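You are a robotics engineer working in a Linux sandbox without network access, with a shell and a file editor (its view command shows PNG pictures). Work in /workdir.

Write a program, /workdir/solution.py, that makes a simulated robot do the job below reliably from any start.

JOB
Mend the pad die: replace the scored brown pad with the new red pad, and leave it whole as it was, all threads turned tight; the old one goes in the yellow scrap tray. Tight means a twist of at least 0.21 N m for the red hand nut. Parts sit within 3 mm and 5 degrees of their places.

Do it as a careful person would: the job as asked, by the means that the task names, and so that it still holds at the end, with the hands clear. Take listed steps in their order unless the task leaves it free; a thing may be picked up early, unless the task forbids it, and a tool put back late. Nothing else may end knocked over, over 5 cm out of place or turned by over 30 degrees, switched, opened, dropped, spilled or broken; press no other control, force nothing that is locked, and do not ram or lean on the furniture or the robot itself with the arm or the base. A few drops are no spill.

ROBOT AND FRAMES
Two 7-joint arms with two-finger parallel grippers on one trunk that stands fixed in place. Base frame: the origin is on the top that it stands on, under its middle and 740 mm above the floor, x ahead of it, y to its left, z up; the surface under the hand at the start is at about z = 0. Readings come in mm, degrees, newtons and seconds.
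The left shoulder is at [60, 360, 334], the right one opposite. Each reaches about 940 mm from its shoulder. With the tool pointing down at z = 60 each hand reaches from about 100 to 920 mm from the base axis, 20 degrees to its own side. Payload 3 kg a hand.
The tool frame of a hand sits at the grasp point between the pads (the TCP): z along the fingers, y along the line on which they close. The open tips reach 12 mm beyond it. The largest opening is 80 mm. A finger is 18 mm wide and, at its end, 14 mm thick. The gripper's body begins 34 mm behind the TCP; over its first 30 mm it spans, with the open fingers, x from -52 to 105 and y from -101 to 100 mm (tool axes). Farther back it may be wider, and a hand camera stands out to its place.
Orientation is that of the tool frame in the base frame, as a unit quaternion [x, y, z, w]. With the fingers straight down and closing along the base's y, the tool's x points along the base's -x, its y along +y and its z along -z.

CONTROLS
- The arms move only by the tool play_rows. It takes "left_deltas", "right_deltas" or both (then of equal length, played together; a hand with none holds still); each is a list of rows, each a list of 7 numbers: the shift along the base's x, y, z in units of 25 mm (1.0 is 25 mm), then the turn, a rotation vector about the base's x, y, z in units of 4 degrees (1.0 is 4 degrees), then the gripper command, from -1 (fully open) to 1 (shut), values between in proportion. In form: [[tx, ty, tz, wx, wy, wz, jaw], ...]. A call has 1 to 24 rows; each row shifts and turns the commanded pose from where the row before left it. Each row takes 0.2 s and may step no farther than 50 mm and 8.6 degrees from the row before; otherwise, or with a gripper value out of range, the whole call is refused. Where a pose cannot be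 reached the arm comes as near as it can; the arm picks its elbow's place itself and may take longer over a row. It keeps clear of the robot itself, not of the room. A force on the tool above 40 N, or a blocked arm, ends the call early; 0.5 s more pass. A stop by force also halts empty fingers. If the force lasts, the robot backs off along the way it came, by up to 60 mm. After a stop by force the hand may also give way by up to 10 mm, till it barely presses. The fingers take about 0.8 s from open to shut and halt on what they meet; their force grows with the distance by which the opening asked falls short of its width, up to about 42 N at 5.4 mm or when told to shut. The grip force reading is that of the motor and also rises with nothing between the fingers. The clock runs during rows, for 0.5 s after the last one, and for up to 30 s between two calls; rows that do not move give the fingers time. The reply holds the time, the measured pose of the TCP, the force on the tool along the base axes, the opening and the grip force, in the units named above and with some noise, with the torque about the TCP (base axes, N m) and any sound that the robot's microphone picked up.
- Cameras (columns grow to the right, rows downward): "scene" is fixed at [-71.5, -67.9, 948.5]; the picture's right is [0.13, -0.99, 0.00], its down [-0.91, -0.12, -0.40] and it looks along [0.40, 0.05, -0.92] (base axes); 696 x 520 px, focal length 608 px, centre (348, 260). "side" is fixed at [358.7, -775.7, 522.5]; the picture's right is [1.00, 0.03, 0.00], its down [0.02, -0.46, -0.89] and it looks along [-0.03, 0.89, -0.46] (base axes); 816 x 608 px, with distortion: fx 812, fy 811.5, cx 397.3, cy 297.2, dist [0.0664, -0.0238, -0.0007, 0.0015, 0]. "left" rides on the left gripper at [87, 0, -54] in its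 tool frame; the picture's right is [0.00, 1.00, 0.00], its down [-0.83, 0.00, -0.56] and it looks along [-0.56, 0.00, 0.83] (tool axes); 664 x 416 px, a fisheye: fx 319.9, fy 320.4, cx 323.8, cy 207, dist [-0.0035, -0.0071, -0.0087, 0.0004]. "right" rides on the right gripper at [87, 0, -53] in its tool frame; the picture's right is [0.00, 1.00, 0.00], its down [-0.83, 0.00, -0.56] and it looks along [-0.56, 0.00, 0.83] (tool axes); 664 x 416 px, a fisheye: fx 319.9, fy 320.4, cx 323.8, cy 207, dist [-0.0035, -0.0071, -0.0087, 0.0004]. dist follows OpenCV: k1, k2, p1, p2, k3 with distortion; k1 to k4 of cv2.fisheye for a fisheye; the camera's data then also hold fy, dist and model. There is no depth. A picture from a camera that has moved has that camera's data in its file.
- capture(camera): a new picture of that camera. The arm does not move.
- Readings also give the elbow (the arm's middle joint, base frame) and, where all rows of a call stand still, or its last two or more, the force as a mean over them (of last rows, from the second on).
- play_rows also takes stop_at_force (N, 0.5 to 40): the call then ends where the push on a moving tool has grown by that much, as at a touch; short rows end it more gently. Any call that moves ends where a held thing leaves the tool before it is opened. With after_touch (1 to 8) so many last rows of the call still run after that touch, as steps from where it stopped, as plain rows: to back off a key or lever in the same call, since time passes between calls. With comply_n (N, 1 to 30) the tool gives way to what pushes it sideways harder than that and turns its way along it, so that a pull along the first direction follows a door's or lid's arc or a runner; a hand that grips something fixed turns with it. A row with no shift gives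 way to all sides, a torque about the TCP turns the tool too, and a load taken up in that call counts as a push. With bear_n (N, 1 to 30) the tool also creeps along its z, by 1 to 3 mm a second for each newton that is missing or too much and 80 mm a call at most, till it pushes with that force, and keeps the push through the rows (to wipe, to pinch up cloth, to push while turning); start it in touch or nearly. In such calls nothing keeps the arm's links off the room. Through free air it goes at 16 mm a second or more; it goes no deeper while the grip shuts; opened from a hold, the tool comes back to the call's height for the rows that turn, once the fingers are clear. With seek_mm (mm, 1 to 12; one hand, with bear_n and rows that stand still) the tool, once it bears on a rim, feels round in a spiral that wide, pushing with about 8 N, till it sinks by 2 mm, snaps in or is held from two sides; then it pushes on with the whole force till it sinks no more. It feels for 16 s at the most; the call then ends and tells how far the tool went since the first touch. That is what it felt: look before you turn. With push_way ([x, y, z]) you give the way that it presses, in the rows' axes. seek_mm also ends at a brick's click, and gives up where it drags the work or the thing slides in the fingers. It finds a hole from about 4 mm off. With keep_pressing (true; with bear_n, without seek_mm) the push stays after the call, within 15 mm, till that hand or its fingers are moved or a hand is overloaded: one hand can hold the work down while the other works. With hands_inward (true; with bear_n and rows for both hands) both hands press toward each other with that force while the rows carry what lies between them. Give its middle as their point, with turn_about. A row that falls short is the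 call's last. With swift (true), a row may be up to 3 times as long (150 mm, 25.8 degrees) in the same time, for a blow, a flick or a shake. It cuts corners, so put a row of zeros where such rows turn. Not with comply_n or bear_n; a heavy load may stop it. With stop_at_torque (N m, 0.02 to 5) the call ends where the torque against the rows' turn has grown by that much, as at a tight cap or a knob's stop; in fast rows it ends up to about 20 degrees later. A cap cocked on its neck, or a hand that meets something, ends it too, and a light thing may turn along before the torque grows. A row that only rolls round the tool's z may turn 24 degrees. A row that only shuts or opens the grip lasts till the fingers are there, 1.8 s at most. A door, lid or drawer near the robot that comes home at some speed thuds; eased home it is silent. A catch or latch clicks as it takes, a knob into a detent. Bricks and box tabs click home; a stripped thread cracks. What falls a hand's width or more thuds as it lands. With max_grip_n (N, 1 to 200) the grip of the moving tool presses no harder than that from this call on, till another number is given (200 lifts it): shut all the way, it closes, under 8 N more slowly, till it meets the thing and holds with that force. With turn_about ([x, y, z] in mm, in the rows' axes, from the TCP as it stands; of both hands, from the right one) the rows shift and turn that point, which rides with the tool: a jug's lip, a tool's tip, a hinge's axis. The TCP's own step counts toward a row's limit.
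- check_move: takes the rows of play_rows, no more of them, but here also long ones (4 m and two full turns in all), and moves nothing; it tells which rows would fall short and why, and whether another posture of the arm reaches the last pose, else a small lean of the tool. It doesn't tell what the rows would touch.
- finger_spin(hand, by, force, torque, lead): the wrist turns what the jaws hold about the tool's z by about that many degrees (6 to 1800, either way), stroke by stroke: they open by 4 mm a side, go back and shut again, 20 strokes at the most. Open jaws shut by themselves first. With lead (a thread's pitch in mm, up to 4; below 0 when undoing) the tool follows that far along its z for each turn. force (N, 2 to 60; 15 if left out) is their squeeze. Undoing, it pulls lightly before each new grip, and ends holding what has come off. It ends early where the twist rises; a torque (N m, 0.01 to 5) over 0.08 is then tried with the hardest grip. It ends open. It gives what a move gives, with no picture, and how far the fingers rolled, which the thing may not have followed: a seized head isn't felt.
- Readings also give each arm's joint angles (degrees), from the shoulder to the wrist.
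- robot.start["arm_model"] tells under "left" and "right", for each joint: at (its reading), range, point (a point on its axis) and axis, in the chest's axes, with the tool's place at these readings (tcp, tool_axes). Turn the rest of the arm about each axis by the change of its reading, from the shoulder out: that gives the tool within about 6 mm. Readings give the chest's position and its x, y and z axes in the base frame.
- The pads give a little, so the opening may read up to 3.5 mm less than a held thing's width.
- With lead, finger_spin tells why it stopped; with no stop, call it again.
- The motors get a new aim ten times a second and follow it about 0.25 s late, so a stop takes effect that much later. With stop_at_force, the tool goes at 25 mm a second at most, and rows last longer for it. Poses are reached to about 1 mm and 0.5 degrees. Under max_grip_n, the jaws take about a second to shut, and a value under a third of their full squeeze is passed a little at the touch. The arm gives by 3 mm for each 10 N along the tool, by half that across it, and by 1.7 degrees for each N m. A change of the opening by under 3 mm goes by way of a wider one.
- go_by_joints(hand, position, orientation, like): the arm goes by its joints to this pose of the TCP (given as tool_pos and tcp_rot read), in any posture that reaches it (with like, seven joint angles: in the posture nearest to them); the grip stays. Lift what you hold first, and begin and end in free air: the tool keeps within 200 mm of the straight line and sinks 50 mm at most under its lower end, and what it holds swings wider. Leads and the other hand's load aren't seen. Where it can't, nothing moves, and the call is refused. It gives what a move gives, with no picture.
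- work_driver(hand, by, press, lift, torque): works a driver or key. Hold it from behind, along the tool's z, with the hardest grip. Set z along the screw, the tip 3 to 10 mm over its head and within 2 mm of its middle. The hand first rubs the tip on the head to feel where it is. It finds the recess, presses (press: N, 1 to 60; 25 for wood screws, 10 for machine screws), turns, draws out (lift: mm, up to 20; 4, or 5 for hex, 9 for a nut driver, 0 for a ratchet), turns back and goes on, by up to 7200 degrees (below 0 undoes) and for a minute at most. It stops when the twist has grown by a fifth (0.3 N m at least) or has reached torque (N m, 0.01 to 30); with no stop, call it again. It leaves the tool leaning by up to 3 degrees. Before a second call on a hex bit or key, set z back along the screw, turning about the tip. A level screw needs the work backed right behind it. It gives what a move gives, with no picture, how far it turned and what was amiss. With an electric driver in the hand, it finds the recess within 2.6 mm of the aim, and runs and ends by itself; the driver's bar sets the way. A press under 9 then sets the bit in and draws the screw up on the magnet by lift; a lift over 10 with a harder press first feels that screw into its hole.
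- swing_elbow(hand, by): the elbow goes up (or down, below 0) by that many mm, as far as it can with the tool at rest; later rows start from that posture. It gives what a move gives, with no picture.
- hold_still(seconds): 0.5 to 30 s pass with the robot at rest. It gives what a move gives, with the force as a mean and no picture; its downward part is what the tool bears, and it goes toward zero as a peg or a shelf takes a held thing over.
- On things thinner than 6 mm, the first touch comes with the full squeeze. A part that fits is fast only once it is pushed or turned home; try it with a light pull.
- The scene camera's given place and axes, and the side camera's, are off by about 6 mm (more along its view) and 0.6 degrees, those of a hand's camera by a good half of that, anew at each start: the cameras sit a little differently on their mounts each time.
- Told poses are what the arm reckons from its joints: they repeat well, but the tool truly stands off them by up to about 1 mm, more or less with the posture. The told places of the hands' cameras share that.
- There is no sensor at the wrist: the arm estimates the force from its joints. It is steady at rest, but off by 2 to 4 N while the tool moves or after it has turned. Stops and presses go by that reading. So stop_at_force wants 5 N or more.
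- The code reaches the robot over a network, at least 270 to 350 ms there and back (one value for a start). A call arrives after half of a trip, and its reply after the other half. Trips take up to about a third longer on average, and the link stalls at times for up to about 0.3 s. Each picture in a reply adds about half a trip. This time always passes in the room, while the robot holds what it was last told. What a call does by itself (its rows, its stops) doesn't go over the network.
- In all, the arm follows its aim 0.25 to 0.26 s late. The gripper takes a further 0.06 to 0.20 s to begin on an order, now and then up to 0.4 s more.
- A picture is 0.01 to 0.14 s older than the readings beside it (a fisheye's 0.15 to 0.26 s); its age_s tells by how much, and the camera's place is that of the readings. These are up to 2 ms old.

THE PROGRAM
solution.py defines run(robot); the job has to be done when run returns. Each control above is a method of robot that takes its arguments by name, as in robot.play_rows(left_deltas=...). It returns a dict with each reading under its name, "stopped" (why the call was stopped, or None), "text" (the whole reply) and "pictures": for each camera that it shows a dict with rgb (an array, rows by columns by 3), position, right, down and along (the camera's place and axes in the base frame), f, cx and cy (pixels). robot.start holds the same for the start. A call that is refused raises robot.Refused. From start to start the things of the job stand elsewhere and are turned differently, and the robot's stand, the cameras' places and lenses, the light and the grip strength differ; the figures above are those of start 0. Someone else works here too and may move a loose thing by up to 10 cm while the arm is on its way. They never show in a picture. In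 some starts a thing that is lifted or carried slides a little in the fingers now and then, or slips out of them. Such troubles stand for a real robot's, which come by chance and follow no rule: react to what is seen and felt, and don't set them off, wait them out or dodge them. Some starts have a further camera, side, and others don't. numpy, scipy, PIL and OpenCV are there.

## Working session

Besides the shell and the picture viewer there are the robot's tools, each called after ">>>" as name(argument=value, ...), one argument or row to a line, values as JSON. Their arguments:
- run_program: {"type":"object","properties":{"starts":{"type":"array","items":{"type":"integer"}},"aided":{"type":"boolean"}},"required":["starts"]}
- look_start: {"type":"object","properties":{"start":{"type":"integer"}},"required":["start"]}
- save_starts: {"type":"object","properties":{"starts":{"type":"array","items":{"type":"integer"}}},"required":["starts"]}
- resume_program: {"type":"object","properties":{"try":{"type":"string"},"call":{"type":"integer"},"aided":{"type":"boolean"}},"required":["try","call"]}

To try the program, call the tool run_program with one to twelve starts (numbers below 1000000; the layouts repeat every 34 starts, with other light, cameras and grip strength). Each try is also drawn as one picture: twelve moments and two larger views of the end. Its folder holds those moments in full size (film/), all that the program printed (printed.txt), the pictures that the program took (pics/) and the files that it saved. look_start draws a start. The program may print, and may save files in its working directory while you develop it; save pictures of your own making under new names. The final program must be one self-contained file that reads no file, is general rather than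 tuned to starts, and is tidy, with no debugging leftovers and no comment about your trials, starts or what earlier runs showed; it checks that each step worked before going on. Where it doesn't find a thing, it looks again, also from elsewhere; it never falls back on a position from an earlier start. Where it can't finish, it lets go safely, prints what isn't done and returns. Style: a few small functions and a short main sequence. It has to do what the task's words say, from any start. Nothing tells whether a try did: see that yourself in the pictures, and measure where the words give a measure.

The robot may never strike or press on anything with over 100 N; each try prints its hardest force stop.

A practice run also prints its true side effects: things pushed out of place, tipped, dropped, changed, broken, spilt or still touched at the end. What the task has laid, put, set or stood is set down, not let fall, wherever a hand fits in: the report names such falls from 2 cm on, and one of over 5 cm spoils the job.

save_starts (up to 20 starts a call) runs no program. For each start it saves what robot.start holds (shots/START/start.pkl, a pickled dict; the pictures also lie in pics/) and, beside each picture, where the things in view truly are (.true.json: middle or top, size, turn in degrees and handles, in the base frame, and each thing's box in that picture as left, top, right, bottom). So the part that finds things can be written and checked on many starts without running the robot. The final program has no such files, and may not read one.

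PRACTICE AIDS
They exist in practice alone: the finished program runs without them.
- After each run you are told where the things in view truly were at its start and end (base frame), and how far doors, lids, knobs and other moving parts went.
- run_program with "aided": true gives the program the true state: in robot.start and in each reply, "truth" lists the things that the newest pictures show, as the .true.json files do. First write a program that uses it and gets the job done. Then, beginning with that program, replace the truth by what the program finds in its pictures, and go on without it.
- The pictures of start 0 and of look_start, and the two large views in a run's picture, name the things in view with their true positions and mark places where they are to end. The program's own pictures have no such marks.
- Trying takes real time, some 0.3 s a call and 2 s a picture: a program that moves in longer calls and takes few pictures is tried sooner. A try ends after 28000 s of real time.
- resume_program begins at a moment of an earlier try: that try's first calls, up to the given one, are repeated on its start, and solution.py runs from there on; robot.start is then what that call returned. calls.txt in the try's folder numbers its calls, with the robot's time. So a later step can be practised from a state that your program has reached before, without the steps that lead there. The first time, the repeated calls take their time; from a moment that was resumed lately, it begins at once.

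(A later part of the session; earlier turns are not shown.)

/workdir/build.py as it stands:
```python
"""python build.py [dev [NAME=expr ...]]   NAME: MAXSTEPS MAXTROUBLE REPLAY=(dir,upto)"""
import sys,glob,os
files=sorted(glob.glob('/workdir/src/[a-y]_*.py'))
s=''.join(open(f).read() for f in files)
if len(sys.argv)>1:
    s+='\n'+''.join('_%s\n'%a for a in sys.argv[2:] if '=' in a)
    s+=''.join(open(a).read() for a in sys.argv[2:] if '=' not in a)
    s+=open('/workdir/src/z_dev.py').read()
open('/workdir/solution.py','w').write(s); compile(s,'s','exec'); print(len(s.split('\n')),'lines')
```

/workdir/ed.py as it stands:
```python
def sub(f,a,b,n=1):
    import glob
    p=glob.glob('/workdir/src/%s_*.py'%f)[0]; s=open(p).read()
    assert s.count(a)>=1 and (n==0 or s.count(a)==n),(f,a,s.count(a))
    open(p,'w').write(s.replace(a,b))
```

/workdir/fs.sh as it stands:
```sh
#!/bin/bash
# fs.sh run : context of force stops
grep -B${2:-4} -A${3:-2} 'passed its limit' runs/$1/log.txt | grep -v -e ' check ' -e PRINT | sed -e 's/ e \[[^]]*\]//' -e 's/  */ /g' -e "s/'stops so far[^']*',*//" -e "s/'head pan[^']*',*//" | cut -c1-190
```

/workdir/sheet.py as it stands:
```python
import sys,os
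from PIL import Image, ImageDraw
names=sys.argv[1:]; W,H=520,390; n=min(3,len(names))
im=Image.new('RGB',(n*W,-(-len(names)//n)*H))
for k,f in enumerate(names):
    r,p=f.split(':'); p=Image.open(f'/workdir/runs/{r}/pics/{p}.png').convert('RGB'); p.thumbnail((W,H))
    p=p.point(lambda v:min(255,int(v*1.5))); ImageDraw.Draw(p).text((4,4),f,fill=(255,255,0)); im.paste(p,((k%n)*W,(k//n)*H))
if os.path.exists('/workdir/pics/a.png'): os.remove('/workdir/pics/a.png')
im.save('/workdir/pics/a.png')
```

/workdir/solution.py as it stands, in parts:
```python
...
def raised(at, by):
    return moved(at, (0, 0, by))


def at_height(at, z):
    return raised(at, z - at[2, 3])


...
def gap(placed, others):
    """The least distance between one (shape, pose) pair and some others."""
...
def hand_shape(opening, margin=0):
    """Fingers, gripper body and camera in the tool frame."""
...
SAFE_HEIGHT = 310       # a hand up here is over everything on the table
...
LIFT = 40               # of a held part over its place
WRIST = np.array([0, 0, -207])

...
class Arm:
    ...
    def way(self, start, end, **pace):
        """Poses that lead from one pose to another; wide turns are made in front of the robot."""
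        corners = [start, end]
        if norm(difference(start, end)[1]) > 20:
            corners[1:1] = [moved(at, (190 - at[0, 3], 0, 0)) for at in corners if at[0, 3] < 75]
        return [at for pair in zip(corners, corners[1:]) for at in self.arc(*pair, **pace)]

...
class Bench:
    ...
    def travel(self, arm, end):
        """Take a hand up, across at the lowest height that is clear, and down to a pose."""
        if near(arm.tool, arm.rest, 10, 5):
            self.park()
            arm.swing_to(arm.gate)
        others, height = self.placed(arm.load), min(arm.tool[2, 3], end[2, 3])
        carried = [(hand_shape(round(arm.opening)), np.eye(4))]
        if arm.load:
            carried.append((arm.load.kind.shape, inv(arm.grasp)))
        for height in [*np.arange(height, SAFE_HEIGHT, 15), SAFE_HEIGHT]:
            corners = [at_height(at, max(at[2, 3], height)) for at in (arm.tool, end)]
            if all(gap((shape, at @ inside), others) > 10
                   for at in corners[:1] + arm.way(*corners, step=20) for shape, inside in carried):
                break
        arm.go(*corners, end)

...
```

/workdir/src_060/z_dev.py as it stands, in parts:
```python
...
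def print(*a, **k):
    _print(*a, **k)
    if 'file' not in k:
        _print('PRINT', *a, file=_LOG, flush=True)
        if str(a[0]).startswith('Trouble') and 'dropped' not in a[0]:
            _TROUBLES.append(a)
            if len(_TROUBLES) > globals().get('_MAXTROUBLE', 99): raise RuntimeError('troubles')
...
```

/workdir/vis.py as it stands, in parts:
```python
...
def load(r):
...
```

```bash
cd /workdir; grep -n -e 'seen_at scrap' -e ===== -e PRINT -e 'passed its' -e hunt runs/074_start200/log.txt | sed -e 's/  */ /g' | cut -c1-150 | sed -n '14,70p'; echo; grep -B45 -m1 'did not get round' runs/074_start201/log.txt | grep -v -e ' check ' -e capture | sed -e 's/ e \[.*q \[[^]]*\]//' -e 's/  */ /g' | cut -c1-170
```

```text
244: hunt keeper plate [261.4 -13.1 5. ] y-84.8 t0.0 ERR [ 0.4 0.9 -0. ] y0.2 truetilt 180 (5.0s)
267: seen_at scrap tray [368.4 164.8 15. ] y89.8 t0.0 ov 0.99 ERR [ 3.4 -0.2 0. ] y-0.2 truetilt 0 (0.1s)
278:===== scrap ['brown pad']
283: seen_at scrap tray [367. 166.7 15. ] y89.7 t0.0 ov 0.96 (0.1s)
307: seen_at scrap tray None ov 0.00 TRUE [([366.0, 287.0, 15.0], -91.0, 0)] (0.2s)
314:223 t554 play_r r 2 {'bear_n': 8, 'seek_mm': 4} [363.6 146.5 57. ] [ 90.7 -27.8 0.5] o 21.2 F [-2 3 4] e [ 264 -213] q [ 25 38 34 130 21 -4 -63] [
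320:===== install ['red pad', '']
325: seen_at scrap tray [366.7 295.4 15. ] y88.6 t0.0 ov 0.95 (0.2s)
350:PRINT Trouble: dropped red pad.
357: seen_at scrap tray [366.6 295.4 15. ] y88.5 t0.0 ov 0.95 (0.1s)
378: hunt red pad [195.5 -38.4 20. ] y-40.8 t0.0 ERR [0.5 0.6 0. ] y0.2 truetilt 0 (13.4s)
401: seen_at scrap tray None ov 0.00 TRUE [([366.0, 296.0, 15.0], -90.0, 0)] (0.0s)
414:===== install ['keeper plate', '']
419: seen_at scrap tray [366.7 295.4 15. ] y88.5 t0.0 ov 0.95 (0.1s)
431:PRINT Trouble: the keeper plate is not where it was.
436: seen_at scrap tray [366.7 295.5 15. ] y88.5 t0.0 ov 0.95 (0.1s)
456: hunt keeper plate [227.8 76.7 5. ] y-90.3 t0.0 ERR [-0.2 0.7 0. ] y-0.3 truetilt 180 (5.3s)
479: seen_at scrap tray None ov 0.00 TRUE [([366.0, 296.0, 15.0], -90.0, 0)] (0.0s)
490:===== fasten ['right nut', '']
495: seen_at scrap tray [366.7 295.4 15. ] y88.6 t0.0 ov 0.95 (0.1s)
519: seen_at scrap tray None ov 0.00 (0.0s)
563:===== fasten ['left nut', '']
568: seen_at scrap tray [366.7 295.4 15. ] y88.6 t0.0 ov 0.95 (0.1s)
591: seen_at scrap tray None ov 0.00 TRUE [([366.0, 296.0, 15.0], -90.0, 0)] (0.2s)
636:===== scrap ['brown pad']
641: seen_at scrap tray [366.7 295.5 15. ] y88.5 t0.0 ov 0.95 (0.1s)
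657:PRINT Trouble: the fingers did not close rightly on the brown pad.
662: seen_at scrap tray [366.7 295.6 15. ] y88.5 t0.0 ov 0.94 (0.1s)
679: hunt brown pad [362.3 169.2 33.8] y-87.1 t17.9 ERR [ 0.3 1.2 -0.2] y-0.1 truetilt 18 (9.7s)
702: seen_at scrap tray [366.9 296.7 15. ] y89.7 t0.0 ov 0.84 ERR [0.9 0.7 0. ] y-0.3 truetilt 0 (0.2s)
710:===== park []
714:PRINT The die is mended.

 seen_at keeper plate [ 104.7 -188.1 5. ] y179.1 t0.0 ov 0.98 ERR [-0.3 -0.1 -0. ] y0.1 truetilt 0 (0.1s)
229 t562 play_r l 17 {'stop_at_force': 6} [ 160.2 -189.7 33.7] [179.4 -30.1 -0.1] o 67.7 F [-1 1 2] ["stopped in row 13 (left hand): the force on the tool changed by as m
230 t564 play_r l 3 [ 160.3 -188.7 93.8] [179.5 -30.1 -0.2] o 67.7 F [-2 0 -1] 
 choose keeper plate left approach [-70. 0. 10.4] y0.0 t15.0 o68 goal [ 160. -120. 5.] y-179.9 t0.0 (2.1s)
235 t574 play_r l 7 [ 174.1 -189.9 75.6] [179. -15.1 -0.1] o 67.7 F [0 0 1] 
 seen_at keeper plate [ 104.7 -188.1 5. ] y179.2 t0.0 ov 0.99 ERR [-0.3 -0.1 -0. ] y0.2 truetilt 0 (0.1s)
237 t579 play_r l 17 {'stop_at_force': 6} [ 175. -189. 26.] [178.8 -14.9 0.2] o 67.7 F [0 2 0] ["stopped in row 15 (left hand): the force on the tool changed by as much a
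238 t580 play_r l 3 [ 174.3 -188.7 86.1] [178.9 -14.9 0.3] o 67.7 F [-1 2 -2] 
 choose None (9.3s)
245 t600 play_r l 17 [ 330.3 -109.8 329.9] [-105.1 0.1 0.2] o 67.7 F [ 1 2 -1] 
246 t603 go_by_ l 0 [509.6 360.4 499.6] [ 0.1 -0.2 -0.1] o 67.7 F [ 5 2 -8] 
 choose keeper plate left approach [-55. 0. 11.4] y180.0 t30.0 o68 goal [ 220. -120. 5.] y0.1 t0.0 (1.4s)
249 t612 go_by_ l 0 [ 329.6 -110. 329.8] [-105.2 0.1 -0.2] o 67.7 F [ 1 0 -1] 
250 t618 play_r l 22 [ 160.2 -188.8 76.7] [-0.6 29.8 0.3] o 67.7 F [ 4 2 -6] 
 seen_at keeper plate [ 105.2 -188.1 5. ] y179.2 t0.0 ov 0.97 ERR [ 0.2 -0.1 -0. ] y0.2 truetilt 0 (0.1s)
252 t622 play_r l 17 {'stop_at_force': 6} [ 160.6 -188.8 32.9] [-0.9 29.9 -0.4] o 67.7 F [ 0 -1 1] ["stopped in row 14 (left hand): the force on the tool changed by as mu
253 t624 play_r l 3 [ 159.7 -188.6 92.2] [-0.9 29.9 -0.2] o 67.7 F [ 0 -1 0] 
 choose keeper plate left approach [-40. 0. 11.3] y180.0 t45.0 o68 goal [ 160. -120. 5.] y-179.9 t0.0 (1.4s)
261 t634 play_r l 7 [ 145.6 -189.7 76.4] [-0.9 45.2 0.3] o 67.7 F [ 0 -1 0] 
 seen_at keeper plate [ 104.8 -188.2 5. ] y179.2 t0.0 ov 0.97 ERR [-0.2 -0.2 -0. ] y0.2 truetilt 0 (0.1s)
263 t638 play_r l 17 {'stop_at_force': 6} [ 145.3 -188.5 36.8] [-1. 45. -0.] o 67.7 F [ 0 -3 1] ["stopped in row 12 (left hand): the force on the tool changed by as much 
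264 t639 play_r l 3 [ 144.8 -188.5 97.2] [-0.7 45. 0.1] o 67.7 F [ 0 -2 0] 
PRINT Trouble: the fingers did not get round the keeper plate.
```

```bash
cd /workdir && f() { grep -v -e ' check ' -e capture -e go_by -e search_leaflet | sed -e 's/ e \[.*q \[[^]]*\]//' -e 's/  */ /g' | cut -c1-${1:-150}; }; sed -n '300,322p' runs/074_start200/log.txt | f 260; grep -n -e 'capture' runs/074_start200/log.txt | awk -F: '$1>300 && $1<322'; echo; grep -B75 -m1 'did not get round' runs/074_start201/log.txt | head -32 | f; echo ...;  grep -A40 -m1 'did not get round' runs/074_start201/log.txt | f | grep -v 'seen_at [rls]'; cat pv.py
```

```text
 check_hold brown pad in tool [ -1.8 -0. -11.4] y-180.0 t0.3 ov 0.96 ERR [0.4 0.3 1.8] y-0.0 truetilt 0 (0.1s)
 choose brown pad right approach [-1.8 -0. 11.4] y180.0 t0.3 o21 goal [366.9 166.7 24. ] y-90.3 t0.0 (0.0s)
219 t540 play_r r 18 [366.9 167.9 77.1] [89.4 0.2 -0.2] o 21.0 F [ 0 -2 5] 
 check_hold brown pad in tool [ 0.1 -0. -34.6] y-180.0 t28.9 ov 0.90 ERR [2.4 0.5 0.5] y0.4 truetilt 29 (0.2s)
 seen_at scrap tray None ov 0.00 TRUE [([366.0, 287.0, 15.0], -91.0, 0)] (0.2s)
 seen_at red pad None ov 0.00 TRUE [([192.0, -38.0, 20.0], -39.0, 0)] (0.0s)
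 seen_at left nut None ov 0.00 TRUE [([129.0, 120.0, 7.0], 1.0, 0), ([250.0, -211.0, 7.0], 1.0, 0)] (0.0s)
 seen_at right nut None ov 0.00 TRUE [([129.0, 120.0, 7.0], 1.0, 0), ([250.0, -211.0, 7.0], 1.0, 0)] (0.0s)
 seen_at keeper plate [219.9 150.5 5. ] y-89.9 t0.0 ov 0.98 ERR [-0.1 0.5 0. ] y0.1 truetilt 180 (0.1s)
221 t545 play_r r 5 [366. 150. 84.8] [ 89.8 -28.9 0.1] o 21.0 F [-1 0 -1] 
222 t547 play_r r 9 {'stop_at_force': 6} [366.2 148.5 65.4] [ 89.8 -28.8 0.2] o 21.0 F [-1 0 -1] ["stopped in row 7 (right hand): the force on the tool changed by as much as was asked; the commanded pose now lies on the row's line, as far along as the tool got
223 t554 play_r r 2 {'bear_n': 8, 'seek_mm': 4} [363.6 146.5 57. ] [ 90.7 -27.8 0.5] o 21.2 F [-2 3 4] ['the right tool went since the first touch: [-2.4, -3.1, -2.4]', 'stops so far: 1, the hardest at 40 N', 'stopped in row 2 (right hand): the force on the to
224 t556 play_r r 2 [363.5 146.8 57.1] [ 90.7 -28. 0.5] o 42.2 F [-2 0 1] ['stops so far: 1, the hardest at 40 N']
225 t558 play_r r 3 [363.6 146.8 117.3] [ 90.8 -28.1 0.2] o 42.2 F [-2 0 0] ['stops so far: 1, the hardest at 40 N']
 seen_at brown pad [361.5 174.1 24. ] y-87.0 t0.0 ov 0.89 ERR [ -1.5 6.1 -10. ] y2.0 truetilt 18 (0.1s)
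 succeeds True (3.0s)
===== install ['red pad', '']
227 t562 play_r r 11 [329.4 109.5 330.4] [105.1 -0.2 -0. ] o 42.2 F [ 0 0 -1] ['stops so far: 1, the hardest at 40 N']
305:220 capture right
317:226 capture right

 seen_at scrap tray [182.5 43.2 15. ] y-6.5 t0.0 ov 0.94 (0.1s)
 seen_at left nut [280. 269.7 7. ] y-44.4 t0.0 ov 0.89 ERR [-1. -0.3 0. ] y-0.4 truetilt 0 (0.1s)
 seen_at right nut [160.9 149.5 7. ] y-90.0 t0.0 ov 0.92 ERR [-0.1 0.5 0. ] y-1.0 truetilt 0 (0.1s)
 seen_at brown pad [181.2 43.2 24. ] y-7.3 t0.0 ov 0.93 ERR [ 0.2 0.2 -0. ] y-0.3 truetilt 0 (0.1s)
 seen_at keeper plate [ 129.5 -120.3 5. ] y179.9 t0.0 ov 0.95 ERR [ 0.5 -0.3 0. ] y-0.1 truetilt 0 (0.1s)
 choose keeper plate left approach [0. 0. 9.] y-0.0 t0.0 o68 goal [304.6 90.5 47. ] y-89.9 t0.0 (0.1s)
214 t527 play_r l 15 [ 129.2 -119.3 73.9] [-179.7 -0.1 -0.1] o 67.7 F [-2 -1 2] 
 seen_at keeper plate [ 129.3 -119.7 5. ] y-179.9 t0.0 ov 0.96 ERR [0.3 0.3 0. ] y0.1 truetilt 0 (0.1s)
216 t532 play_r l 16 {'stop_at_force': 6} [ 129.7 -120.3 22.2] [179.8 -0.1 -0.1] o 67.7 F [0 0 1] ["stopped in row 15 (left hand): the force on the to
217 t533 play_r l 3 [ 129.6 -119.6 82. ] [179.8 -0.1 -0.1] o 67.7 F [ 0 -1 -1] 
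 choose keeper plate left approach [15. 0. 9.] y0.0 t0.0 o68 goal [304.6 90.5 47. ] y-89.9 t0.0 (0.1s)
220 t536 play_r l 6 [ 113.8 -120. 74.2] [-179.7 0.5 0. ] o 67.7 F [0 0 1] 
 seen_at keeper plate [ 105.6 -188.5 5. ] y179.5 t0.0 ov 0.97 ERR [ 0.6 -0.5 -0. ] y0.5 truetilt 0 (0.2s)
 choose None (0.2s)
222 t541 play_r l 15 [ 330.2 -109.8 329.9] [-105.2 -0.3 0. ] o 67.7 F [1 0 0] 
 choose None (0.2s)
 choose keeper plate left approach [-55. 0. 11.4] y0.0 t30.0 o68 goal [ 160. -120. 5.] y-179.9 t0.0 (1.5s)
227 t558 play_r l 19 [ 160.6 -188.8 76.5] [179.5 -30.1 -0.2] o 67.7 F [ 0 -1 0] 
 seen_at keeper plate [ 104.7 -188.1 5. ] y179.1 t0.0 ov 0.98 ERR [-0.3 -0.1 -0. ] y0.1 truetilt 0 (0.1s)
...
PRINT Trouble: the fingers did not get round the keeper plate.
265 t645 play_r l 24 [ 330.5 -110.4 330. ] [-105. 0. 0.2] o 67.7 F [-4 -2 3] 
 seen_at brown pad [181.3 43.2 24. ] y-7.3 t0.0 ov 0.92 ERR [ 0.3 0.2 -0. ] y-0.3 truetilt 0 (0.0s)
 seen_at keeper plate [ 105.1 -188.8 5. ] y179.1 t0.0 ov 0.95 ERR [ 0.1 -0.8 -0. ] y0.1 truetilt 0 (0.1s)
 choose None (0.2s)
 choose keeper plate left approach [-70. 0. 10.4] y180.0 t15.0 o68 goal [ 220. -120. 5.] y0.1 t0.0 (1.3s)
271 t663 play_r l 20 [ 175.3 -188.7 75.2] [-0.9 14.9 -0.1] o 67.7 F [-1 -1 -1] 
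 seen_at keeper plate [ 105.1 -188. 5. ] y179.2 t0.0 ov 0.97 ERR [ 0.1 -0. -0. ] y0.2 truetilt 0 (0.1s)
273 t668 play_r l 16 {'stop_at_force': 6} [ 175.5 -189.6 25.6] [-0.9 14.8 -0.5] o 67.7 F [ 2 -1 -1] ["stopped in row 15 (left hand): the force on the 
274 t669 play_r l 3 [ 174.6 -188.9 85.8] [-0.8 14.7 0.1] o 67.7 F [ 2 0 -1] 
 choose keeper plate left approach [-70. 0. 11.3] y180.0 t45.0 o68 goal [ 160. -120. 5.] y-179.9 t0.0 (1.4s)
280 t679 play_r l 9 [ 175.3 -189.3 76.1] [-0.5 45. 0.3] o 67.7 F [ 1 -2 1] 
 seen_at keeper plate [ 104.6 -188.2 5. ] y179.1 t0.0 ov 0.96 ERR [-0.4 -0.2 -0. ] y0.1 truetilt 0 (0.1s)
282 t683 play_r l 16 {'stop_at_force': 6} [ 174.8 -189.1 42.4] [-1. 45. -0.4] o 67.7 F [0 0 1] ["stopped in row 11 (left hand): the force on the tool 
283 t685 play_r l 3 [ 175.1 -189.1 102.2] [-0.9 45. -0.4] o 67.7 F [0 1 0] 
 choose None (1.2s)
284 t696 play_r l 24 [ 329.9 -110.4 330.5] [-105. 0. 0.2] o 67.7 F [-4 -1 3] 
 choose None (1.4s)
 choose None (1.4s)
"""pv.py run call... -> sheet of the pictures taken at these dev-log call numbers"""
import sys,pickle,glob,os
run=sys.argv[1]; F=[f.split('/')[-1][:-4] for f in sorted(glob.glob(f'/workdir/runs/{run}/pics/*.png'),key=lambda f:int(f.split('/')[-1].split('_')[0])) if '/000_' not in f]
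C=[int(l.split()[0]) for l in open(f'/workdir/runs/{run}/log.txt') if ' capture ' in l]
os.system('python /workdir/sheet.py '+' '.join(f'{run}:{F[C.index(int(n))]}' for n in sys.argv[2:]))
```

```bash
cd /workdir && f() { grep -v -e ' check ' -e go_by -e search_leaflet | sed -e 's/  */ /g' | cut -c1-${1:-150}; }; sed -n '278,306p' runs/074_start200/log.txt | f 200; python - <<'EOF'
import pickle,numpy as np
np.set_printoptions(suppress=True,precision=0,linewidth=200)
C=[c for c in pickle.load(open('runs/074_start200/calls.pkl','rb')) if not isinstance(c[2],str)]
n,k,r=C[219]; print((np.cumsum(np.array(k['right_deltas'])[:,:3],0)*25+C[216][2]['right_tool_pos']).T); print(r['text'][-300:])
for i in range(205,222):
    t=[x['centre'] for x in C[i][2].get('truth',[]) if 'tray' in x['name'] and 'centre' in x]; print(i,C[i][0],t,end='; ')
EOF
python pv.py 074_start200 217 220 226
```

```text
===== scrap ['brown pad']
205 t511 play_r r 12 [329. 108.8 329.3] [105. 0. -0.2] o 67.6 F [ 0 1 -1] e [ 98 -293] q [ 59 -1 1 120 0 61 -45] 
207 capture scene
 seen_at scrap tray [367. 166.7 15. ] y89.7 t0.0 ov 0.96 (0.1s)
 seen_at red pad [191.7 -37.1 20. ] y-39.3 t0.0 ov 0.96 ERR [-0.3 0.9 -0. ] y-0.3 truetilt 0 (0.1s)
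 seen_at left nut [129.3 119.9 7. ] y-88.4 t0.0 ov 0.94 ERR [ 0.3 -0.1 0. ] y0.6 truetilt 0 (0.1s)
 seen_at right nut [ 250.2 -210.7 7. ] y-88.9 t0.0 ov 0.93 ERR [0.2 0.3 0. ] y0.1 truetilt 0 (0.1s)
 seen_at keeper plate [220.5 150.4 5. ] y-89.9 t0.0 ov 0.96 ERR [0.5 0.4 0. ] y0.1 truetilt 180 (0.1s)
 choose brown pad right approach [ 0. -0. 13.] y180.0 t0.0 o42 goal [366.9 166.7 24. ] y-90.3 t0.0 (0.1s)
211 t524 play_r r 12 [354.4 -61.1 121.6] [90. -0.1 -0.1] o 41.8 F [ 0 2 -1] e [ 130 -289] q [ 46 3 0 153 0 24 -45] 
212 capture right
 seen_at brown pad [353.2 -59.3 48. ] y-90.4 t0.0 ov 0.94 ERR [-1.8 0.7 -0. ] y-0.4 truetilt 0 (0.1s)
213 t530 play_r r 17 {'stop_at_force': 6} [353.2 -59.1 60.5] [90. -0.1 -0.1] o 41.8 F [ 0 -1 1] e [ 164 -240] q [ 52 14 -5 152 5 14 -48] 
214 capture right
 still_there brown pad True shown 0.83/0.98 (0.0s)
215 t532 play_r r 2 [354.4 -59.4 61. ] [90. -0.2 -0.2] o 21.8 F [ 4 -1 0] e [ 164 -241] q [ 52 14 -5 152 5 14 -48] 
216 t535 play_r r 10 {'stop_at_force': 20} [353. -59.6 100.2] [90. -0.1 -0.1] o 21.8 F [ 0 1 -1] e [ 140 -271] q [ 52 7 -6 153 2 20 -46] 
217 capture right
 check_hold brown pad in tool [ -1.8 -0. -11.4] y-180.0 t0.3 ov 0.96 ERR [0.4 0.3 1.8] y-0.0 truetilt 0 (0.1s)
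 choose brown pad right approach [-1.8 -0. 11.4] y180.0 t0.3 o21 goal [366.9 166.7 24. ] y-90.3 t0.0 (0.0s)
219 t540 play_r r 18 [366.9 167.9 77.1] [89.4 0.2 -0.2] o 21.0 F [ 0 -2 5] e [ 176 -150] q [ 62 32 -2 113 1 34 -30] 
220 capture right
 check_hold brown pad in tool [ 0.1 -0. -34.6] y-180.0 t28.9 ov 0.90 ERR [2.4 0.5 0.5] y0.4 truetilt 29 (0.2s)
[[353. 353. 356. 358. 361. 363. 365. 366. 367. 368. 368. 368. 368. 366. 366. 366. 366. 366.]
 [-60. -60. -44. -28. -11.   7.  24.  43.  62.  82. 102. 124. 145. 168. 168. 168. 168. 168.]
 [105. 105. 105. 105. 105. 105. 105. 105. 105. 105. 105. 105. 105. 105. 105.  90.  75.  75.]]
ning: 21.0
right_gripper_force: 40.2
right_joint angles: [61.7, 32.5, -1.8, 113.4, 1.3, 34.2, -30.2]
right_elbow: [176.0, -149.9, 556.0]
right joints allow a turn about the tool's z of: [180.0, -210.0]
chest position: [0.0, -0.0, 334.0]
chest axes: [[1.0, 0.0, 0.0], [0.0, 1.0, 0.0], [0.0, 0.0, 1.0]]
205 play_rows [[365.0, 165.0, 15.0]]; 206 go_by_joints []; 207 capture []; 208 check_move []; 209 check_move []; 210 go_by_joints [[365.0, 165.0, 15.0]]; 211 play_rows [[365.0, 165.0, 15.0]]; 212 capture [[365.0, 165.0, 15.0]]; 213 play_rows [[365.0, 165.0, 15.0]]; 214 capture [[365.0, 165.0, 15.0]]; 215 play_rows [[365.0, 165.0, 15.0]]; 216 play_rows [[365.0, 165.0, 15.0]]; 217 capture [[365.0, 165.0, 15.0]]; 218 check_move [[365.0, 165.0, 15.0]]; 219 play_rows [[366.0, 287.0, 15.0]]; 220 capture [[366.0, 287.0, 15.0]]; 221 play_rows [[366.0, 290.0, 15.0]]; 
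```

View /workdir/pics/a.png

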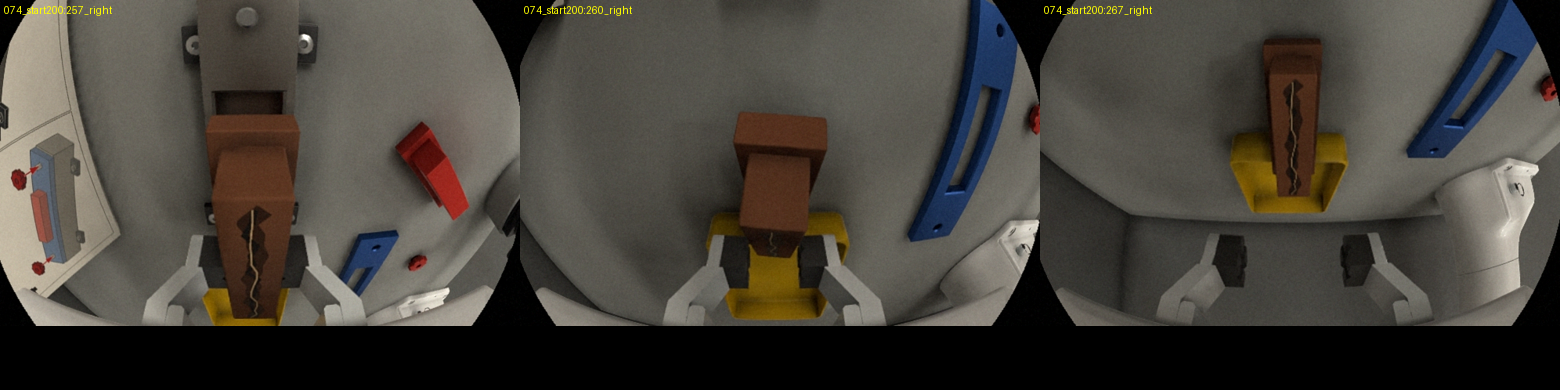

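```bash
cd /workdir && f() { grep -v -e ' check ' -e capture -e go_by -e search_leaflet | sed -e 's/ e \[.*q \[[^]]*\]//' -e 's/  */ /g' | cut -c1-${1:-150}; }; grep -B400 -m1 'handily' runs/074_start199/log.txt | grep -e hunt -e bear_n -e 'stop_at_force' -e PRINT -e 'choose [a-z]' | tail -22 | f 170; echo; ./fs.sh 074_start195 1 1 | cut -c1-170
```

```text
122 t318 play_r r 12 {'stop_at_force': 6} [331.3 -81.2 26.1] [59.8 -0.1 -0.1] o 3.4 F [ 0 -1 0] ["stopped in row 12 (right hand): the force on the tool changed by as much
123 t319 play_r r 20 {'bear_n': 5} [325.6 -79.1 26.3] [59.9 -0.1 -0.1] o 3.4 F [ 0 -1 0] ['stops so far: 1, the hardest at 40 N', 'stopped in row 3 (right hand): the forc
 hunt right nut [330.8 -81.3 7. ] y-33.8 t180.0 ERR [-0.2 -0.3 0. ] y0.2 truetilt 180 (9.2s)
156 t414 play_r r 12 {'stop_at_force': 6} [330.1 -81.5 26.2] [60.2 0. 0.2] o 3.4 F [ 2 1 -1] ['stops so far: 1, the hardest at 40 N', "stopped in row 12 (right hand): the
157 t416 play_r r 20 {'bear_n': 5} [313.7 -75. 26.3] [60.2 -0.1 0.1] o 3.4 F [1 0 0] ['stops so far: 2, the hardest at 40 N', 'stopped in row 5 (right hand): the force on
 hunt right nut [325. -78.1 7. ] y-33.9 t180.0 (10.1s)
193 t514 play_r r 12 {'stop_at_force': 6} [325. -78.4 26.1] [39.9 0.2 -0.3] o 3.4 F [1 0 0] ['stops so far: 2, the hardest at 40 N', "stopped in row 12 (right hand): the 
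194 t519 play_r r 20 {'bear_n': 5} [222.9 8. 12.3] [39.7 0.1 -0.3] o 2.4 F [ 6 -4 6] ['stops so far: 2, the hardest at 40 N']
 hunt right nut [307. -60.6 7. ] y-35.1 t180.0 (10.8s)
231 t619 play_r l 12 {'stop_at_force': 6} [307.1 -61.2 26.4] [180. 0. -0.1] o 4.8 F [2 2 1] ['stops so far: 2, the hardest at 40 N', "stopped in row 12 (left hand): the f
232 t624 play_r l 20 {'bear_n': 5} [222.2 -29.8 14.4] [180. 0. -0.2] o 5.0 F [1 0 0] ['stops so far: 2, the hardest at 40 N']
 hunt right nut [284.6 -55. 7. ] y-33.3 t180.0 (9.8s)
 choose right nut left approach [ 0. 0. -8.4] y135.0 t165.0 o35 goal [284.6 -55. 47. ] y-33.3 t180.0 (0.7s)
258 t703 play_r l 16 {'stop_at_force': 6} [285.1 -56. 26.1] [-168.2 15.2 0.1] o 35.5 F [1 1 1] ['stops so far: 2, the hardest at 40 N', "stopped in row 14 (left hand): th
 choose right nut left approach [ 0. 0. -6.5] y-45.0 t180.0 o35 goal [284.2 -55.2 47. ] y-32.8 t180.0 (0.5s)
265 t719 play_r l 16 {'stop_at_force': 6} [285.3 -55.7 13.8] [12.7 -0.1 -0.1] o 35.5 F [1 0 0] ['stops so far: 2, the hardest at 40 N']
268 t724 play_r l 10 {'stop_at_force': 20} [285.4 -55.4 53.4] [12.7 -0.1 -0.1] o 28.5 F [-1 -1 -2] ['stops so far: 2, the hardest at 40 N']
275 t750 play_r r 20 {'stop_at_force': 8} [468.8 -70.1 418.4] [-179.8 -22.2 -88.5] o 49.3 F [1 1 0] ['stops so far: 2, the hardest at 40 N']
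 choose right nut right approach [0. 0. 5.7] y41.2 t0.1 o28 goal [130. 120. 7.] y-179.9 t0.0 (0.1s)
286 t785 play_r r 10 {'stop_at_force': 6} [129.4 120.5 12.5] [-139.1 0.4 -0.2] o 28.6 F [ 0 -1 0] ['stops so far: 2, the hardest at 40 N', "stopped in row 10 (right hand)
 hunt right nut [129.6 121.5 7. ] y176.8 t0.0 ERR [-0.4 -0.5 0. ] y0.8 truetilt 0 (10.0s)
PRINT Trouble: the right nut does not come to lie handily.

236 t585 play_r r 12 {'stop_at_force': 6} [224.4 33.8 22.5] [20.1 -0.2 -0.2] o 3.3 F [ 1 -1 2] q [ 66 22 0 148 -3 9 49] ["stopped in row 12 (right hand): the force on the
237 t590 play_r r 20 {'bear_n': 5} [233.6 -13.4 22.2] [20.1 -0.1 -0.2] o 3.3 F [ 1 -2 1] q [ 62 20 0 155 -3 5 46] [ 'stopped in row 18 (right hand): the force on the tool
238 t591 play_r r 2 [232.7 -13.5 62. ] [20.1 -0.2 -0.2] o 3.3 F [-1 -2 0] q [ 62 11 1 157 -3 12 46] []
```

```bash
cd /workdir && python - <<'EOF'
from ed import sub
sub('e','''        carried = [(hand_shape(round(arm.opening)), np.eye(4))]
        if arm.load:
            carried.append((arm.load.kind.shape, inv(arm.grasp)))
        for height in [*np.arange(height, SAFE_HEIGHT, 15), SAFE_HEIGHT]:
            corners = [at_height(at, max(at[2, 3], height)) for at in (arm.tool, end)]
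            if all(gap((shape, at @ inside), others) > 10
                   for at in corners[:1] + arm.way(*corners, step=20) for shape, inside in carried):
''','''        carried = [(hand_shape(round(arm.opening)), np.eye(4), 0)]
        if arm.load:
            carried.append((arm.load.kind.shape, inv(arm.grasp), SAG))
        for height in [*np.arange(height, SAFE_HEIGHT, 15), SAFE_HEIGHT]:
            corners = [at_height(at, max(at[2, 3], height)) for at in (arm.tool, end)]
            if all(gap((shape, raised(at @ inside, -sag)), others) > 10
                   for at in corners[:1] + arm.way(*corners, step=20)
                   for shape, inside, sag in carried):
''')
sub('d','''WRIST = np''','''SAG = 12                # how far a carried part may slide down in the fingers
WRIST = np''')
EOF
python build.py && awk 'length>100' solution.py && python -m pyflakes solution.py 2>&1 | head; rm -rf src_075; cp -r src src_075; cp solution.py solution_075.py; diff solution_060.py solution.py | grep '^>' | cut -c3-
```

```text
1581 lines
python3.13: No module named pyflakes
    lies=(UPRIGHT, pose(roll=101), pose(roll=180), pose(pitch=103), pose(roll=55)))
    grips=((pose(z=9), 48), (pose(y=-25, roll=90), 10), (pose(y=25, roll=-90), 10)),
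    shifts=(0, -15, 15, -40, 40, -55, 55, -70, 70), lies=(UPRIGHT, pose(roll=90)))
                at = at @ pose(roll=180 * (kind is KEEPER and tilt_of(at) > 90))
SAG = 12                # how far a carried part may slide down in the fingers
        carried = [(hand_shape(round(arm.opening)), np.eye(4), 0)]
            carried.append((arm.load.kind.shape, inv(arm.grasp), SAG))
            if all(gap((shape, raised(at @ inside, -sag)), others) > 10
                   for at in corners[:1] + arm.way(*corners, step=20)
                   for shape, inside, sag in carried):
NARROW = 25             # the fingers square a part up to this width, however it slants
def level_holds(cost, part, tool, width, slant):
    """The holds that come of rolling a slanting tool pose until the fingers close level."""
    level = moved(tool, turn=-slant * pose(yaw=yaw_of(tool))[:3, 0])
    lasting = np.radians(abs(slant)) if abs(slant) > 15 and width > NARROW else 0
    floor = max(transform(part.at, part.kind.shape.corners)[:, 2].min(), 0) + 1.5
    least = max(floor - transform(level, FINGERTIPS)[:, 2].min(), -width / 2 * np.sin(lasting))
    for rise in (0, 5, 10) if lasting else (0,):
        approach, squared = (inv(part.at) @ raised(at, least + rise) for at in (level, tool))
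        _, across, deep = transform(inv(approach), part.kind.shape.points).T
        span = int(2 * abs(across[deep < 12]).max(initial=width / 2))
        yield Hold(cost + 4 * rise, approach, span,
                   approach if lasting else squared, int(width * np.cos(lasting)))


    """Ways to take a part as it lies."""
        grasp = pose(yaw=turn) @ grip @ pose(shift, pitch=lean) @ FINGERS_DOWN
        tool = part.at @ grasp
        cost = (shift / 10) ** 2 + (lean / 8) ** 2 + abs(slant)
        if tilt_of(tool @ FINGERS_DOWN) < MOST_LEAN:
            if kind is KEEPER and abs(slant) > 15:
                found.append(Hold(cost, grasp, width + 8, grasp, width))
            if abs(slant) < (most_slant if width > NARROW else 46):
                found += level_holds(cost, part, tool, width, slant)
            if (transform(tool, hand_shape(opening).corners)[:, 2].min() > -0.5
                    and bench.table.room(points[points[:, 2] < clearance.unknown_height]) > 0
def second_grasp(kind, grasp, width, room):
    """A grasp from the part's top that leaves room for a hand that has it already, or None."""
    return next((at for at in grasps if gap((hand_shape(top_width + 20), at), giver) > room), None)
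    grasp = second_grasp(part.kind, giver.grasp, round(giver.opening), 3)
                if second_grasp(part.kind, hold.grasp, hold.width, 8) is not None]
    held = arm.tool[2, 3] - before < 0.8
```

>>> run_program(
  starts=[298,299,300,301,302,303,304,305,306,307,308,309],
)

```text
start 298: the program ran to its end; ended at 793 s after 347 calls; force stops 0; side effects: none; picture: runs/075_start298/film.png
truly, at the start (base frame, mm): new red pad middle [454.0, -143.0, 20.0], turned -72.0 degrees; keeper plate middle [355.0, -60.0, 47.0], turned -90.0 degrees; red hand nut middle [355.0, 26.0, 59.0], turned -90.0 degrees; red hand nut middle [355.0, -146.0, 59.0], turned -90.0 degrees; scored brown pad middle [355.0, -60.0, 48.0], turned -90.0 degrees; yellow scrap tray top [365.0, 165.0, 4.0], turned -90.0 degrees; pad die leaflet middle [622.0, -20.0, 133.0], turned -88.0 degrees; die set-up leaflet middle [624.0, -680.0, 133.0], turned -90.0 degrees; yellow scrap tray middle [365.0, 165.0, 15.0], turned -90.0 degrees
truly, at the end (base frame, mm): new red pad middle [355.0, -60.0, 48.0], turned -90.0 degrees; keeper plate middle [355.0, -60.0, 47.0], turned -90.0 degrees; red hand nut middle [355.0, 26.0, 59.0], turned -17.0 degrees; red hand nut middle [355.0, -146.0, 59.0], turned 96.0 degrees; scored brown pad middle [367.0, 167.0, 24.0], turned -90.0 degrees; yellow scrap tray top [365.0, 165.0, 4.0], turned -90.0 degrees
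The die is mended.

start 299: the program ran to its end; ended at 818 s after 356 calls; force stops 0; side effects: none; picture: runs/075_start299/film.png
truly, at the start (base frame, mm): new red pad middle [259.0, -6.0, 20.0], turned 81.0 degrees; keeper plate middle [355.0, -60.0, 47.0], turned -90.0 degrees; red hand nut middle [355.0, 26.0, 59.0], turned -90.0 degrees; red hand nut middle [355.0, -146.0, 59.0], turned -90.0 degrees; scored brown pad middle [355.0, -60.0, 48.0], turned -90.0 degrees; yellow scrap tray top [397.0, 104.0, 4.0], turned 126.0 degrees; pad die leaflet middle [604.0, -140.0, 133.0], turned -91.0 degrees; yellow scrap tray middle [397.0, 104.0, 15.0], turned 126.0 degrees; blue banded die middle [250.0, -430.0, 32.0], turned -90.0 degrees; die set-up leaflet middle [624.0, -680.0, 133.0], turned -90.0 degrees; green banded die middle [250.0, -506.0, 32.0], turned -90.0 degrees; yellow banded die middle [250.0, -580.0, 32.0], turned -90.0 degrees
truly, at the end (base frame, mm): new red pad middle [355.0, -60.0, 48.0], turned 90.0 degrees; keeper plate middle [355.0, -60.0, 47.0], turned -90.0 degrees; red hand nut middle [355.0, 26.0, 59.0], turned 28.0 degrees; red hand nut middle [355.0, -146.0, 59.0], turned 52.0 degrees; scored brown pad middle [398.0, 103.0, 24.0], turned -54.0 degrees; yellow scrap tray top [397.0, 104.0, 4.0], turned 126.0 degrees
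The die is mended.

start 300: the program ran to its end; ended at 799 s after 342 calls; force stops 0; side effects: none; picture: runs/075_start300/film.png
truly, at the start (base frame, mm): new red pad middle [262.0, -251.0, 20.0], turned -19.0 degrees; keeper plate middle [355.0, -10.0, 47.0], turned -90.0 degrees; red hand nut middle [355.0, 76.0, 59.0], turned -90.0 degrees; red hand nut middle [355.0, -96.0, 59.0], turned -90.0 degrees; scored brown pad middle [355.0, -10.0, 48.0], turned -90.0 degrees; yellow scrap tray top [343.0, 172.0, 4.0], turned 98.0 degrees; pad die leaflet middle [614.0, 126.0, 133.0], turned -92.0 degrees; yellow scrap tray middle [343.0, 172.0, 15.0], turned 98.0 degrees; blue banded die middle [250.0, -380.0, 32.0], turned -90.0 degrees; green banded die middle [250.0, -456.0, 32.0], turned -90.0 degrees
truly, at the end (base frame, mm): new red pad middle [355.0, -10.0, 48.0], turned 90.0 degrees; keeper plate middle [355.0, -10.0, 47.0], turned -90.0 degrees; red hand nut middle [355.0, 76.0, 59.0], turned 75.0 degrees; red hand nut middle [355.0, -96.0, 59.0], turned 98.0 degrees; scored brown pad middle [345.0, 170.0, 24.0], turned -82.0 degrees; yellow scrap tray top [343.0, 172.0, 4.0], turned 98.0 degrees
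The die is mended.

start 301: the program ran to its end; ended at 786 s after 353 calls; force stops 0; side effects: none; picture: runs/075_start301/film.png
truly, at the start (base frame, mm): new red pad middle [320.0, -131.0, 20.0], turned -42.0 degrees; keeper plate middle [355.0, 40.0, 47.0], turned -90.0 degrees; red hand nut middle [355.0, 126.0, 59.0], turned -90.0 degrees; red hand nut middle [355.0, -46.0, 59.0], turned -90.0 degrees; scored brown pad middle [355.0, 40.0, 48.0], turned -90.0 degrees; yellow scrap tray top [365.0, 265.0, 4.0], turned -90.0 degrees; yellow scrap tray middle [365.0, 265.0, 15.0], turned -90.0 degrees; pad die leaflet middle [594.0, 102.0, 133.0], turned -81.0 degrees
truly, at the end (base frame, mm): new red pad middle [355.0, 40.0, 48.0], turned -90.0 degrees; keeper plate middle [355.0, 40.0, 47.0], turned -90.0 degrees; red hand nut middle [355.0, 126.0, 59.0], turned 78.0 degrees; red hand nut middle [355.0, -46.0, 59.0], turned 10.0 degrees; scored brown pad middle [367.0, 268.0, 24.0], turned -90.0 degrees; yellow scrap tray top [365.0, 265.0, 4.0], turned -90.0 degrees
The die is mended.

start 302: the program ran to its end; ended at 796 s after 350 calls; force stops 0; side effects: none; picture: runs/075_start302/film.png
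truly, at the start (base frame, mm): new red pad middle [192.0, -38.0, 20.0], turned -39.0 degrees; keeper plate middle [355.0, -60.0, 47.0], turned -90.0 degrees; red hand nut middle [355.0, 26.0, 59.0], turned -90.0 degrees; red hand nut middle [355.0, -146.0, 59.0], turned -90.0 degrees; scored brown pad middle [355.0, -60.0, 48.0], turned -90.0 degrees; yellow scrap tray top [365.0, 165.0, 4.0], turned -90.0 degrees; pad die leaflet middle [576.0, -170.0, 133.0], turned -94.0 degrees; blue banded die middle [250.0, -430.0, 32.0], turned -90.0 degrees; green banded die middle [250.0, -506.0, 32.0], turned -90.0 degrees; yellow scrap tray middle [365.0, 165.0, 15.0], turned -90.0 degrees; yellow banded die middle [250.0, -580.0, 32.0], turned -90.0 degrees
truly, at the end (base frame, mm): new red pad middle [355.0, -60.0, 48.0], turned -90.0 degrees; keeper plate middle [355.0, -60.0, 47.0], turned -90.0 degrees; red hand nut middle [355.0, 26.0, 59.0], turned -14.0 degrees; red hand nut middle [355.0, -146.0, 59.0], turned 46.0 degrees; scored brown pad middle [368.0, 166.0, 24.0], turned -89.0 degrees; yellow scrap tray top [365.0, 165.0, 4.0], turned -90.0 degrees
The die is mended.

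start 303: the program ran to its end; ended at 812 s after 352 calls; force stops 0; side effects: none; picture: runs/075_start303/film.png
truly, at the start (base frame, mm): new red pad middle [299.0, -130.0, 20.0], turned 73.0 degrees; keeper plate middle [305.0, 90.0, 47.0], turned -90.0 degrees; red hand nut middle [305.0, 176.0, 59.0], turned -90.0 degrees; red hand nut middle [305.0, 4.0, 59.0], turned -90.0 degrees; scored brown pad middle [305.0, 90.0, 48.0], turned -90.0 degrees; yellow scrap tray top [182.0, 43.0, 4.0], turned -6.0 degrees; pad die leaflet middle [537.0, 181.0, 133.0], turned -88.0 degrees
truly, at the end (base frame, mm): new red pad middle [305.0, 90.0, 48.0], turned 90.0 degrees; keeper plate middle [305.0, 89.0, 47.0], turned -90.0 degrees; red hand nut middle [305.0, 176.0, 59.0], turned 132.0 degrees; red hand nut middle [305.0, 4.0, 59.0], turned 36.0 degrees; scored brown pad middle [181.0, 43.0, 24.0], turned -7.0 degrees; yellow scrap tray top [182.0, 43.0, 4.0], turned -6.0 degrees
The die is mended.

start 304: the program ran to its end; ended at 797 s after 346 calls; force stops 0; side effects: none; picture: runs/075_start304/film.png
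truly, at the start (base frame, mm): new red pad middle [235.0, -201.0, 20.0], turned 99.0 degrees; keeper plate middle [355.0, 40.0, 47.0], turned -90.0 degrees; red hand nut middle [355.0, 126.0, 59.0], turned -90.0 degrees; red hand nut middle [355.0, -46.0, 59.0], turned -90.0 degrees; scored brown pad middle [355.0, 40.0, 48.0], turned -90.0 degrees; yellow scrap tray top [232.0, 10.0, 4.0], turned 58.0 degrees; pad die leaflet middle [553.0, -10.0, 133.0], turned -90.0 degrees; blue banded die middle [250.0, -330.0, 32.0], turned -90.0 degrees; die set-up leaflet middle [624.0, -580.0, 133.0], turned -90.0 degrees
truly, at the end (base frame, mm): new red pad middle [355.0, 40.0, 48.0], turned 90.0 degrees; keeper plate middle [355.0, 40.0, 47.0], turned -90.0 degrees; red hand nut middle [355.0, 126.0, 59.0], turned 33.0 degrees; red hand nut middle [355.0, -46.0, 59.0], turned 59.0 degrees; scored brown pad middle [232.0, 11.0, 24.0], turned -122.0 degrees; yellow scrap tray top [232.0, 10.0, 4.0], turned 58.0 degrees
The die is mended.

start 305: the program ran to its end; ended at 794 s after 349 calls; force stops 0; side effects: none; picture: runs/075_start305/film.png
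truly, at the start (base frame, mm): new red pad middle [330.0, -170.0, 20.0], turned -129.0 degrees; keeper plate middle [355.0, 40.0, 47.0], turned -90.0 degrees; red hand nut middle [355.0, 126.0, 59.0], turned -90.0 degrees; red hand nut middle [355.0, -46.0, 59.0], turned -90.0 degrees; scored brown pad middle [355.0, 40.0, 48.0], turned -90.0 degrees; yellow scrap tray top [250.0, 70.0, 4.0], turned -83.0 degrees; pad die leaflet middle [569.0, -74.0, 133.0], turned -88.0 degrees; blue banded die middle [250.0, -330.0, 32.0], turned -90.0 degrees; green banded die middle [250.0, -406.0, 32.0], turned -90.0 degrees; die set-up leaflet middle [624.0, -580.0, 133.0], turned -90.0 degrees; yellow scrap tray middle [250.0, 70.0, 15.0], turned -83.0 degrees; yellow banded die middle [250.0, -480.0, 32.0], turned -90.0 degrees
truly, at the end (base frame, mm): new red pad middle [355.0, 40.0, 48.0], turned -90.0 degrees; keeper plate middle [355.0, 40.0, 47.0], turned -90.0 degrees; red hand nut middle [355.0, 126.0, 59.0], turned -13.0 degrees; red hand nut middle [355.0, -46.0, 59.0], turned 54.0 degrees; scored brown pad middle [250.0, 71.0, 24.0], turned -83.0 degrees; yellow scrap tray top [250.0, 70.0, 4.0], turned -83.0 degrees
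The die is mended.

start 306: the program ran to its end; ended at 786 s after 340 calls; force stops 0; side effects: none; picture: runs/075_start306/film.png
truly, at the start (base frame, mm): new red pad middle [239.0, -186.0, 20.0], turned -50.0 degrees; keeper plate middle [355.0, -60.0, 47.0], turned -90.0 degrees; red hand nut middle [355.0, 26.0, 59.0], turned -90.0 degrees; red hand nut middle [355.0, -146.0, 59.0], turned -90.0 degrees; scored brown pad middle [355.0, -60.0, 48.0], turned -90.0 degrees; yellow scrap tray top [365.0, 165.0, 4.0], turned -90.0 degrees; pad die leaflet middle [572.0, -153.0, 133.0], turned -103.0 degrees; yellow scrap tray middle [365.0, 165.0, 15.0], turned -90.0 degrees; die set-up leaflet middle [624.0, -680.0, 133.0], turned -90.0 degrees; blue banded die middle [250.0, -430.0, 32.0], turned -90.0 degrees; green banded die middle [250.0, -506.0, 32.0], turned -90.0 degrees; yellow banded die middle [250.0, -580.0, 32.0], turned -90.0 degrees
truly, at the end (base frame, mm): new red pad middle [355.0, -60.0, 48.0], turned -90.0 degrees; keeper plate middle [355.0, -61.0, 47.0], turned -90.0 degrees; red hand nut middle [355.0, 26.0, 59.0], turned 73.0 degrees; red hand nut middle [355.0, -146.0, 59.0], turned 35.0 degrees; scored brown pad middle [366.0, 166.0, 24.0], turned -89.0 degrees; yellow scrap tray top [365.0, 165.0, 4.0], turned -90.0 degrees
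The die is mended.

start 307: the program ran to its end; ended at 978 s after 414 calls; force stops 0; side effects: none; picture: runs/075_start307/film.png
truly, at the start (base frame, mm): new red pad middle [85.0, -102.0, 20.0], turned -153.0 degrees; keeper plate middle [255.0, -60.0, 47.0], turned -90.0 degrees; red hand nut middle [255.0, 26.0, 59.0], turned -90.0 degrees; red hand nut middle [255.0, -146.0, 59.0], turned -90.0 degrees; scored brown pad middle [255.0, -60.0, 48.0], turned -90.0 degrees; yellow scrap tray top [269.0, 118.0, 4.0], turned 172.0 degrees; pad die leaflet middle [500.0, -68.0, 133.0], turned -82.0 degrees; die set-up leaflet middle [524.0, -680.0, 133.0], turned -90.0 degrees; yellow scrap tray middle [269.0, 118.0, 15.0], turned 172.0 degrees
truly, at the end (base frame, mm): new red pad middle [255.0, -60.0, 48.0], turned -90.0 degrees; keeper plate middle [254.0, -60.0, 47.0], turned -90.0 degrees; red hand nut middle [255.0, 26.0, 59.0], turned 84.0 degrees; red hand nut middle [255.0, -146.0, 59.0], turned 177.0 degrees; scored brown pad middle [270.0, 120.0, 24.0], turned -8.0 degrees; yellow scrap tray top [269.0, 118.0, 4.0], turned 172.0 degrees
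Trouble: the brown pad left the fingers.
The die is mended.

start 308: the program ran to its end; ended at 799 s after 340 calls; force stops 0; side effects: none; picture: runs/075_start308/film.png
truly, at the start (base frame, mm): new red pad middle [251.0, -180.0, 20.0], turned -13.0 degrees; keeper plate middle [305.0, -10.0, 47.0], turned -90.0 degrees; red hand nut middle [305.0, 76.0, 59.0], turned -90.0 degrees; red hand nut middle [305.0, -96.0, 59.0], turned -90.0 degrees; scored brown pad middle [305.0, -10.0, 48.0], turned -90.0 degrees; yellow scrap tray top [315.0, 215.0, 4.0], turned -90.0 degrees; pad die leaflet middle [535.0, -80.0, 133.0], turned -91.0 degrees; yellow scrap tray middle [315.0, 215.0, 15.0], turned -90.0 degrees
truly, at the end (base frame, mm): new red pad middle [305.0, -10.0, 48.0], turned 90.0 degrees; keeper plate middle [305.0, -10.0, 47.0], turned -90.0 degrees; red hand nut middle [305.0, 76.0, 59.0], turned -12.0 degrees; red hand nut middle [305.0, -96.0, 59.0], turned 47.0 degrees; scored brown pad middle [318.0, 215.0, 24.0], turned -90.0 degrees; yellow scrap tray top [316.0, 216.0, 4.0], turned -90.0 degrees
The die is mended.

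start 309: the program ran to its end; ended at 816 s after 347 calls; force stops 0; side effects: none; picture: runs/075_start309/film.png
truly, at the start (base frame, mm): new red pad middle [332.0, -78.0, 20.0], turned -163.0 degrees; keeper plate middle [305.0, 90.0, 47.0], turned -90.0 degrees; red hand nut middle [305.0, 176.0, 59.0], turned -90.0 degrees; red hand nut middle [305.0, 4.0, 59.0], turned -90.0 degrees; scored brown pad middle [305.0, 90.0, 48.0], turned -90.0 degrees; yellow scrap tray top [302.0, 273.0, 4.0], turned 93.0 degrees; pad die leaflet middle [551.0, 29.0, 133.0], turned -86.0 degrees; yellow scrap tray middle [302.0, 273.0, 15.0], turned 93.0 degrees
truly, at the end (base frame, mm): new red pad middle [305.0, 90.0, 48.0], turned -90.0 degrees; keeper plate middle [305.0, 90.0, 47.0], turned -90.0 degrees; red hand nut middle [305.0, 176.0, 59.0], turned 87.0 degrees; red hand nut middle [305.0, 4.0, 59.0], turned 58.0 degrees; scored brown pad middle [302.0, 274.0, 24.0], turned -87.0 degrees; yellow scrap tray top [302.0, 273.0, 4.0], turned 93.0 degrees
The die is mended.
```

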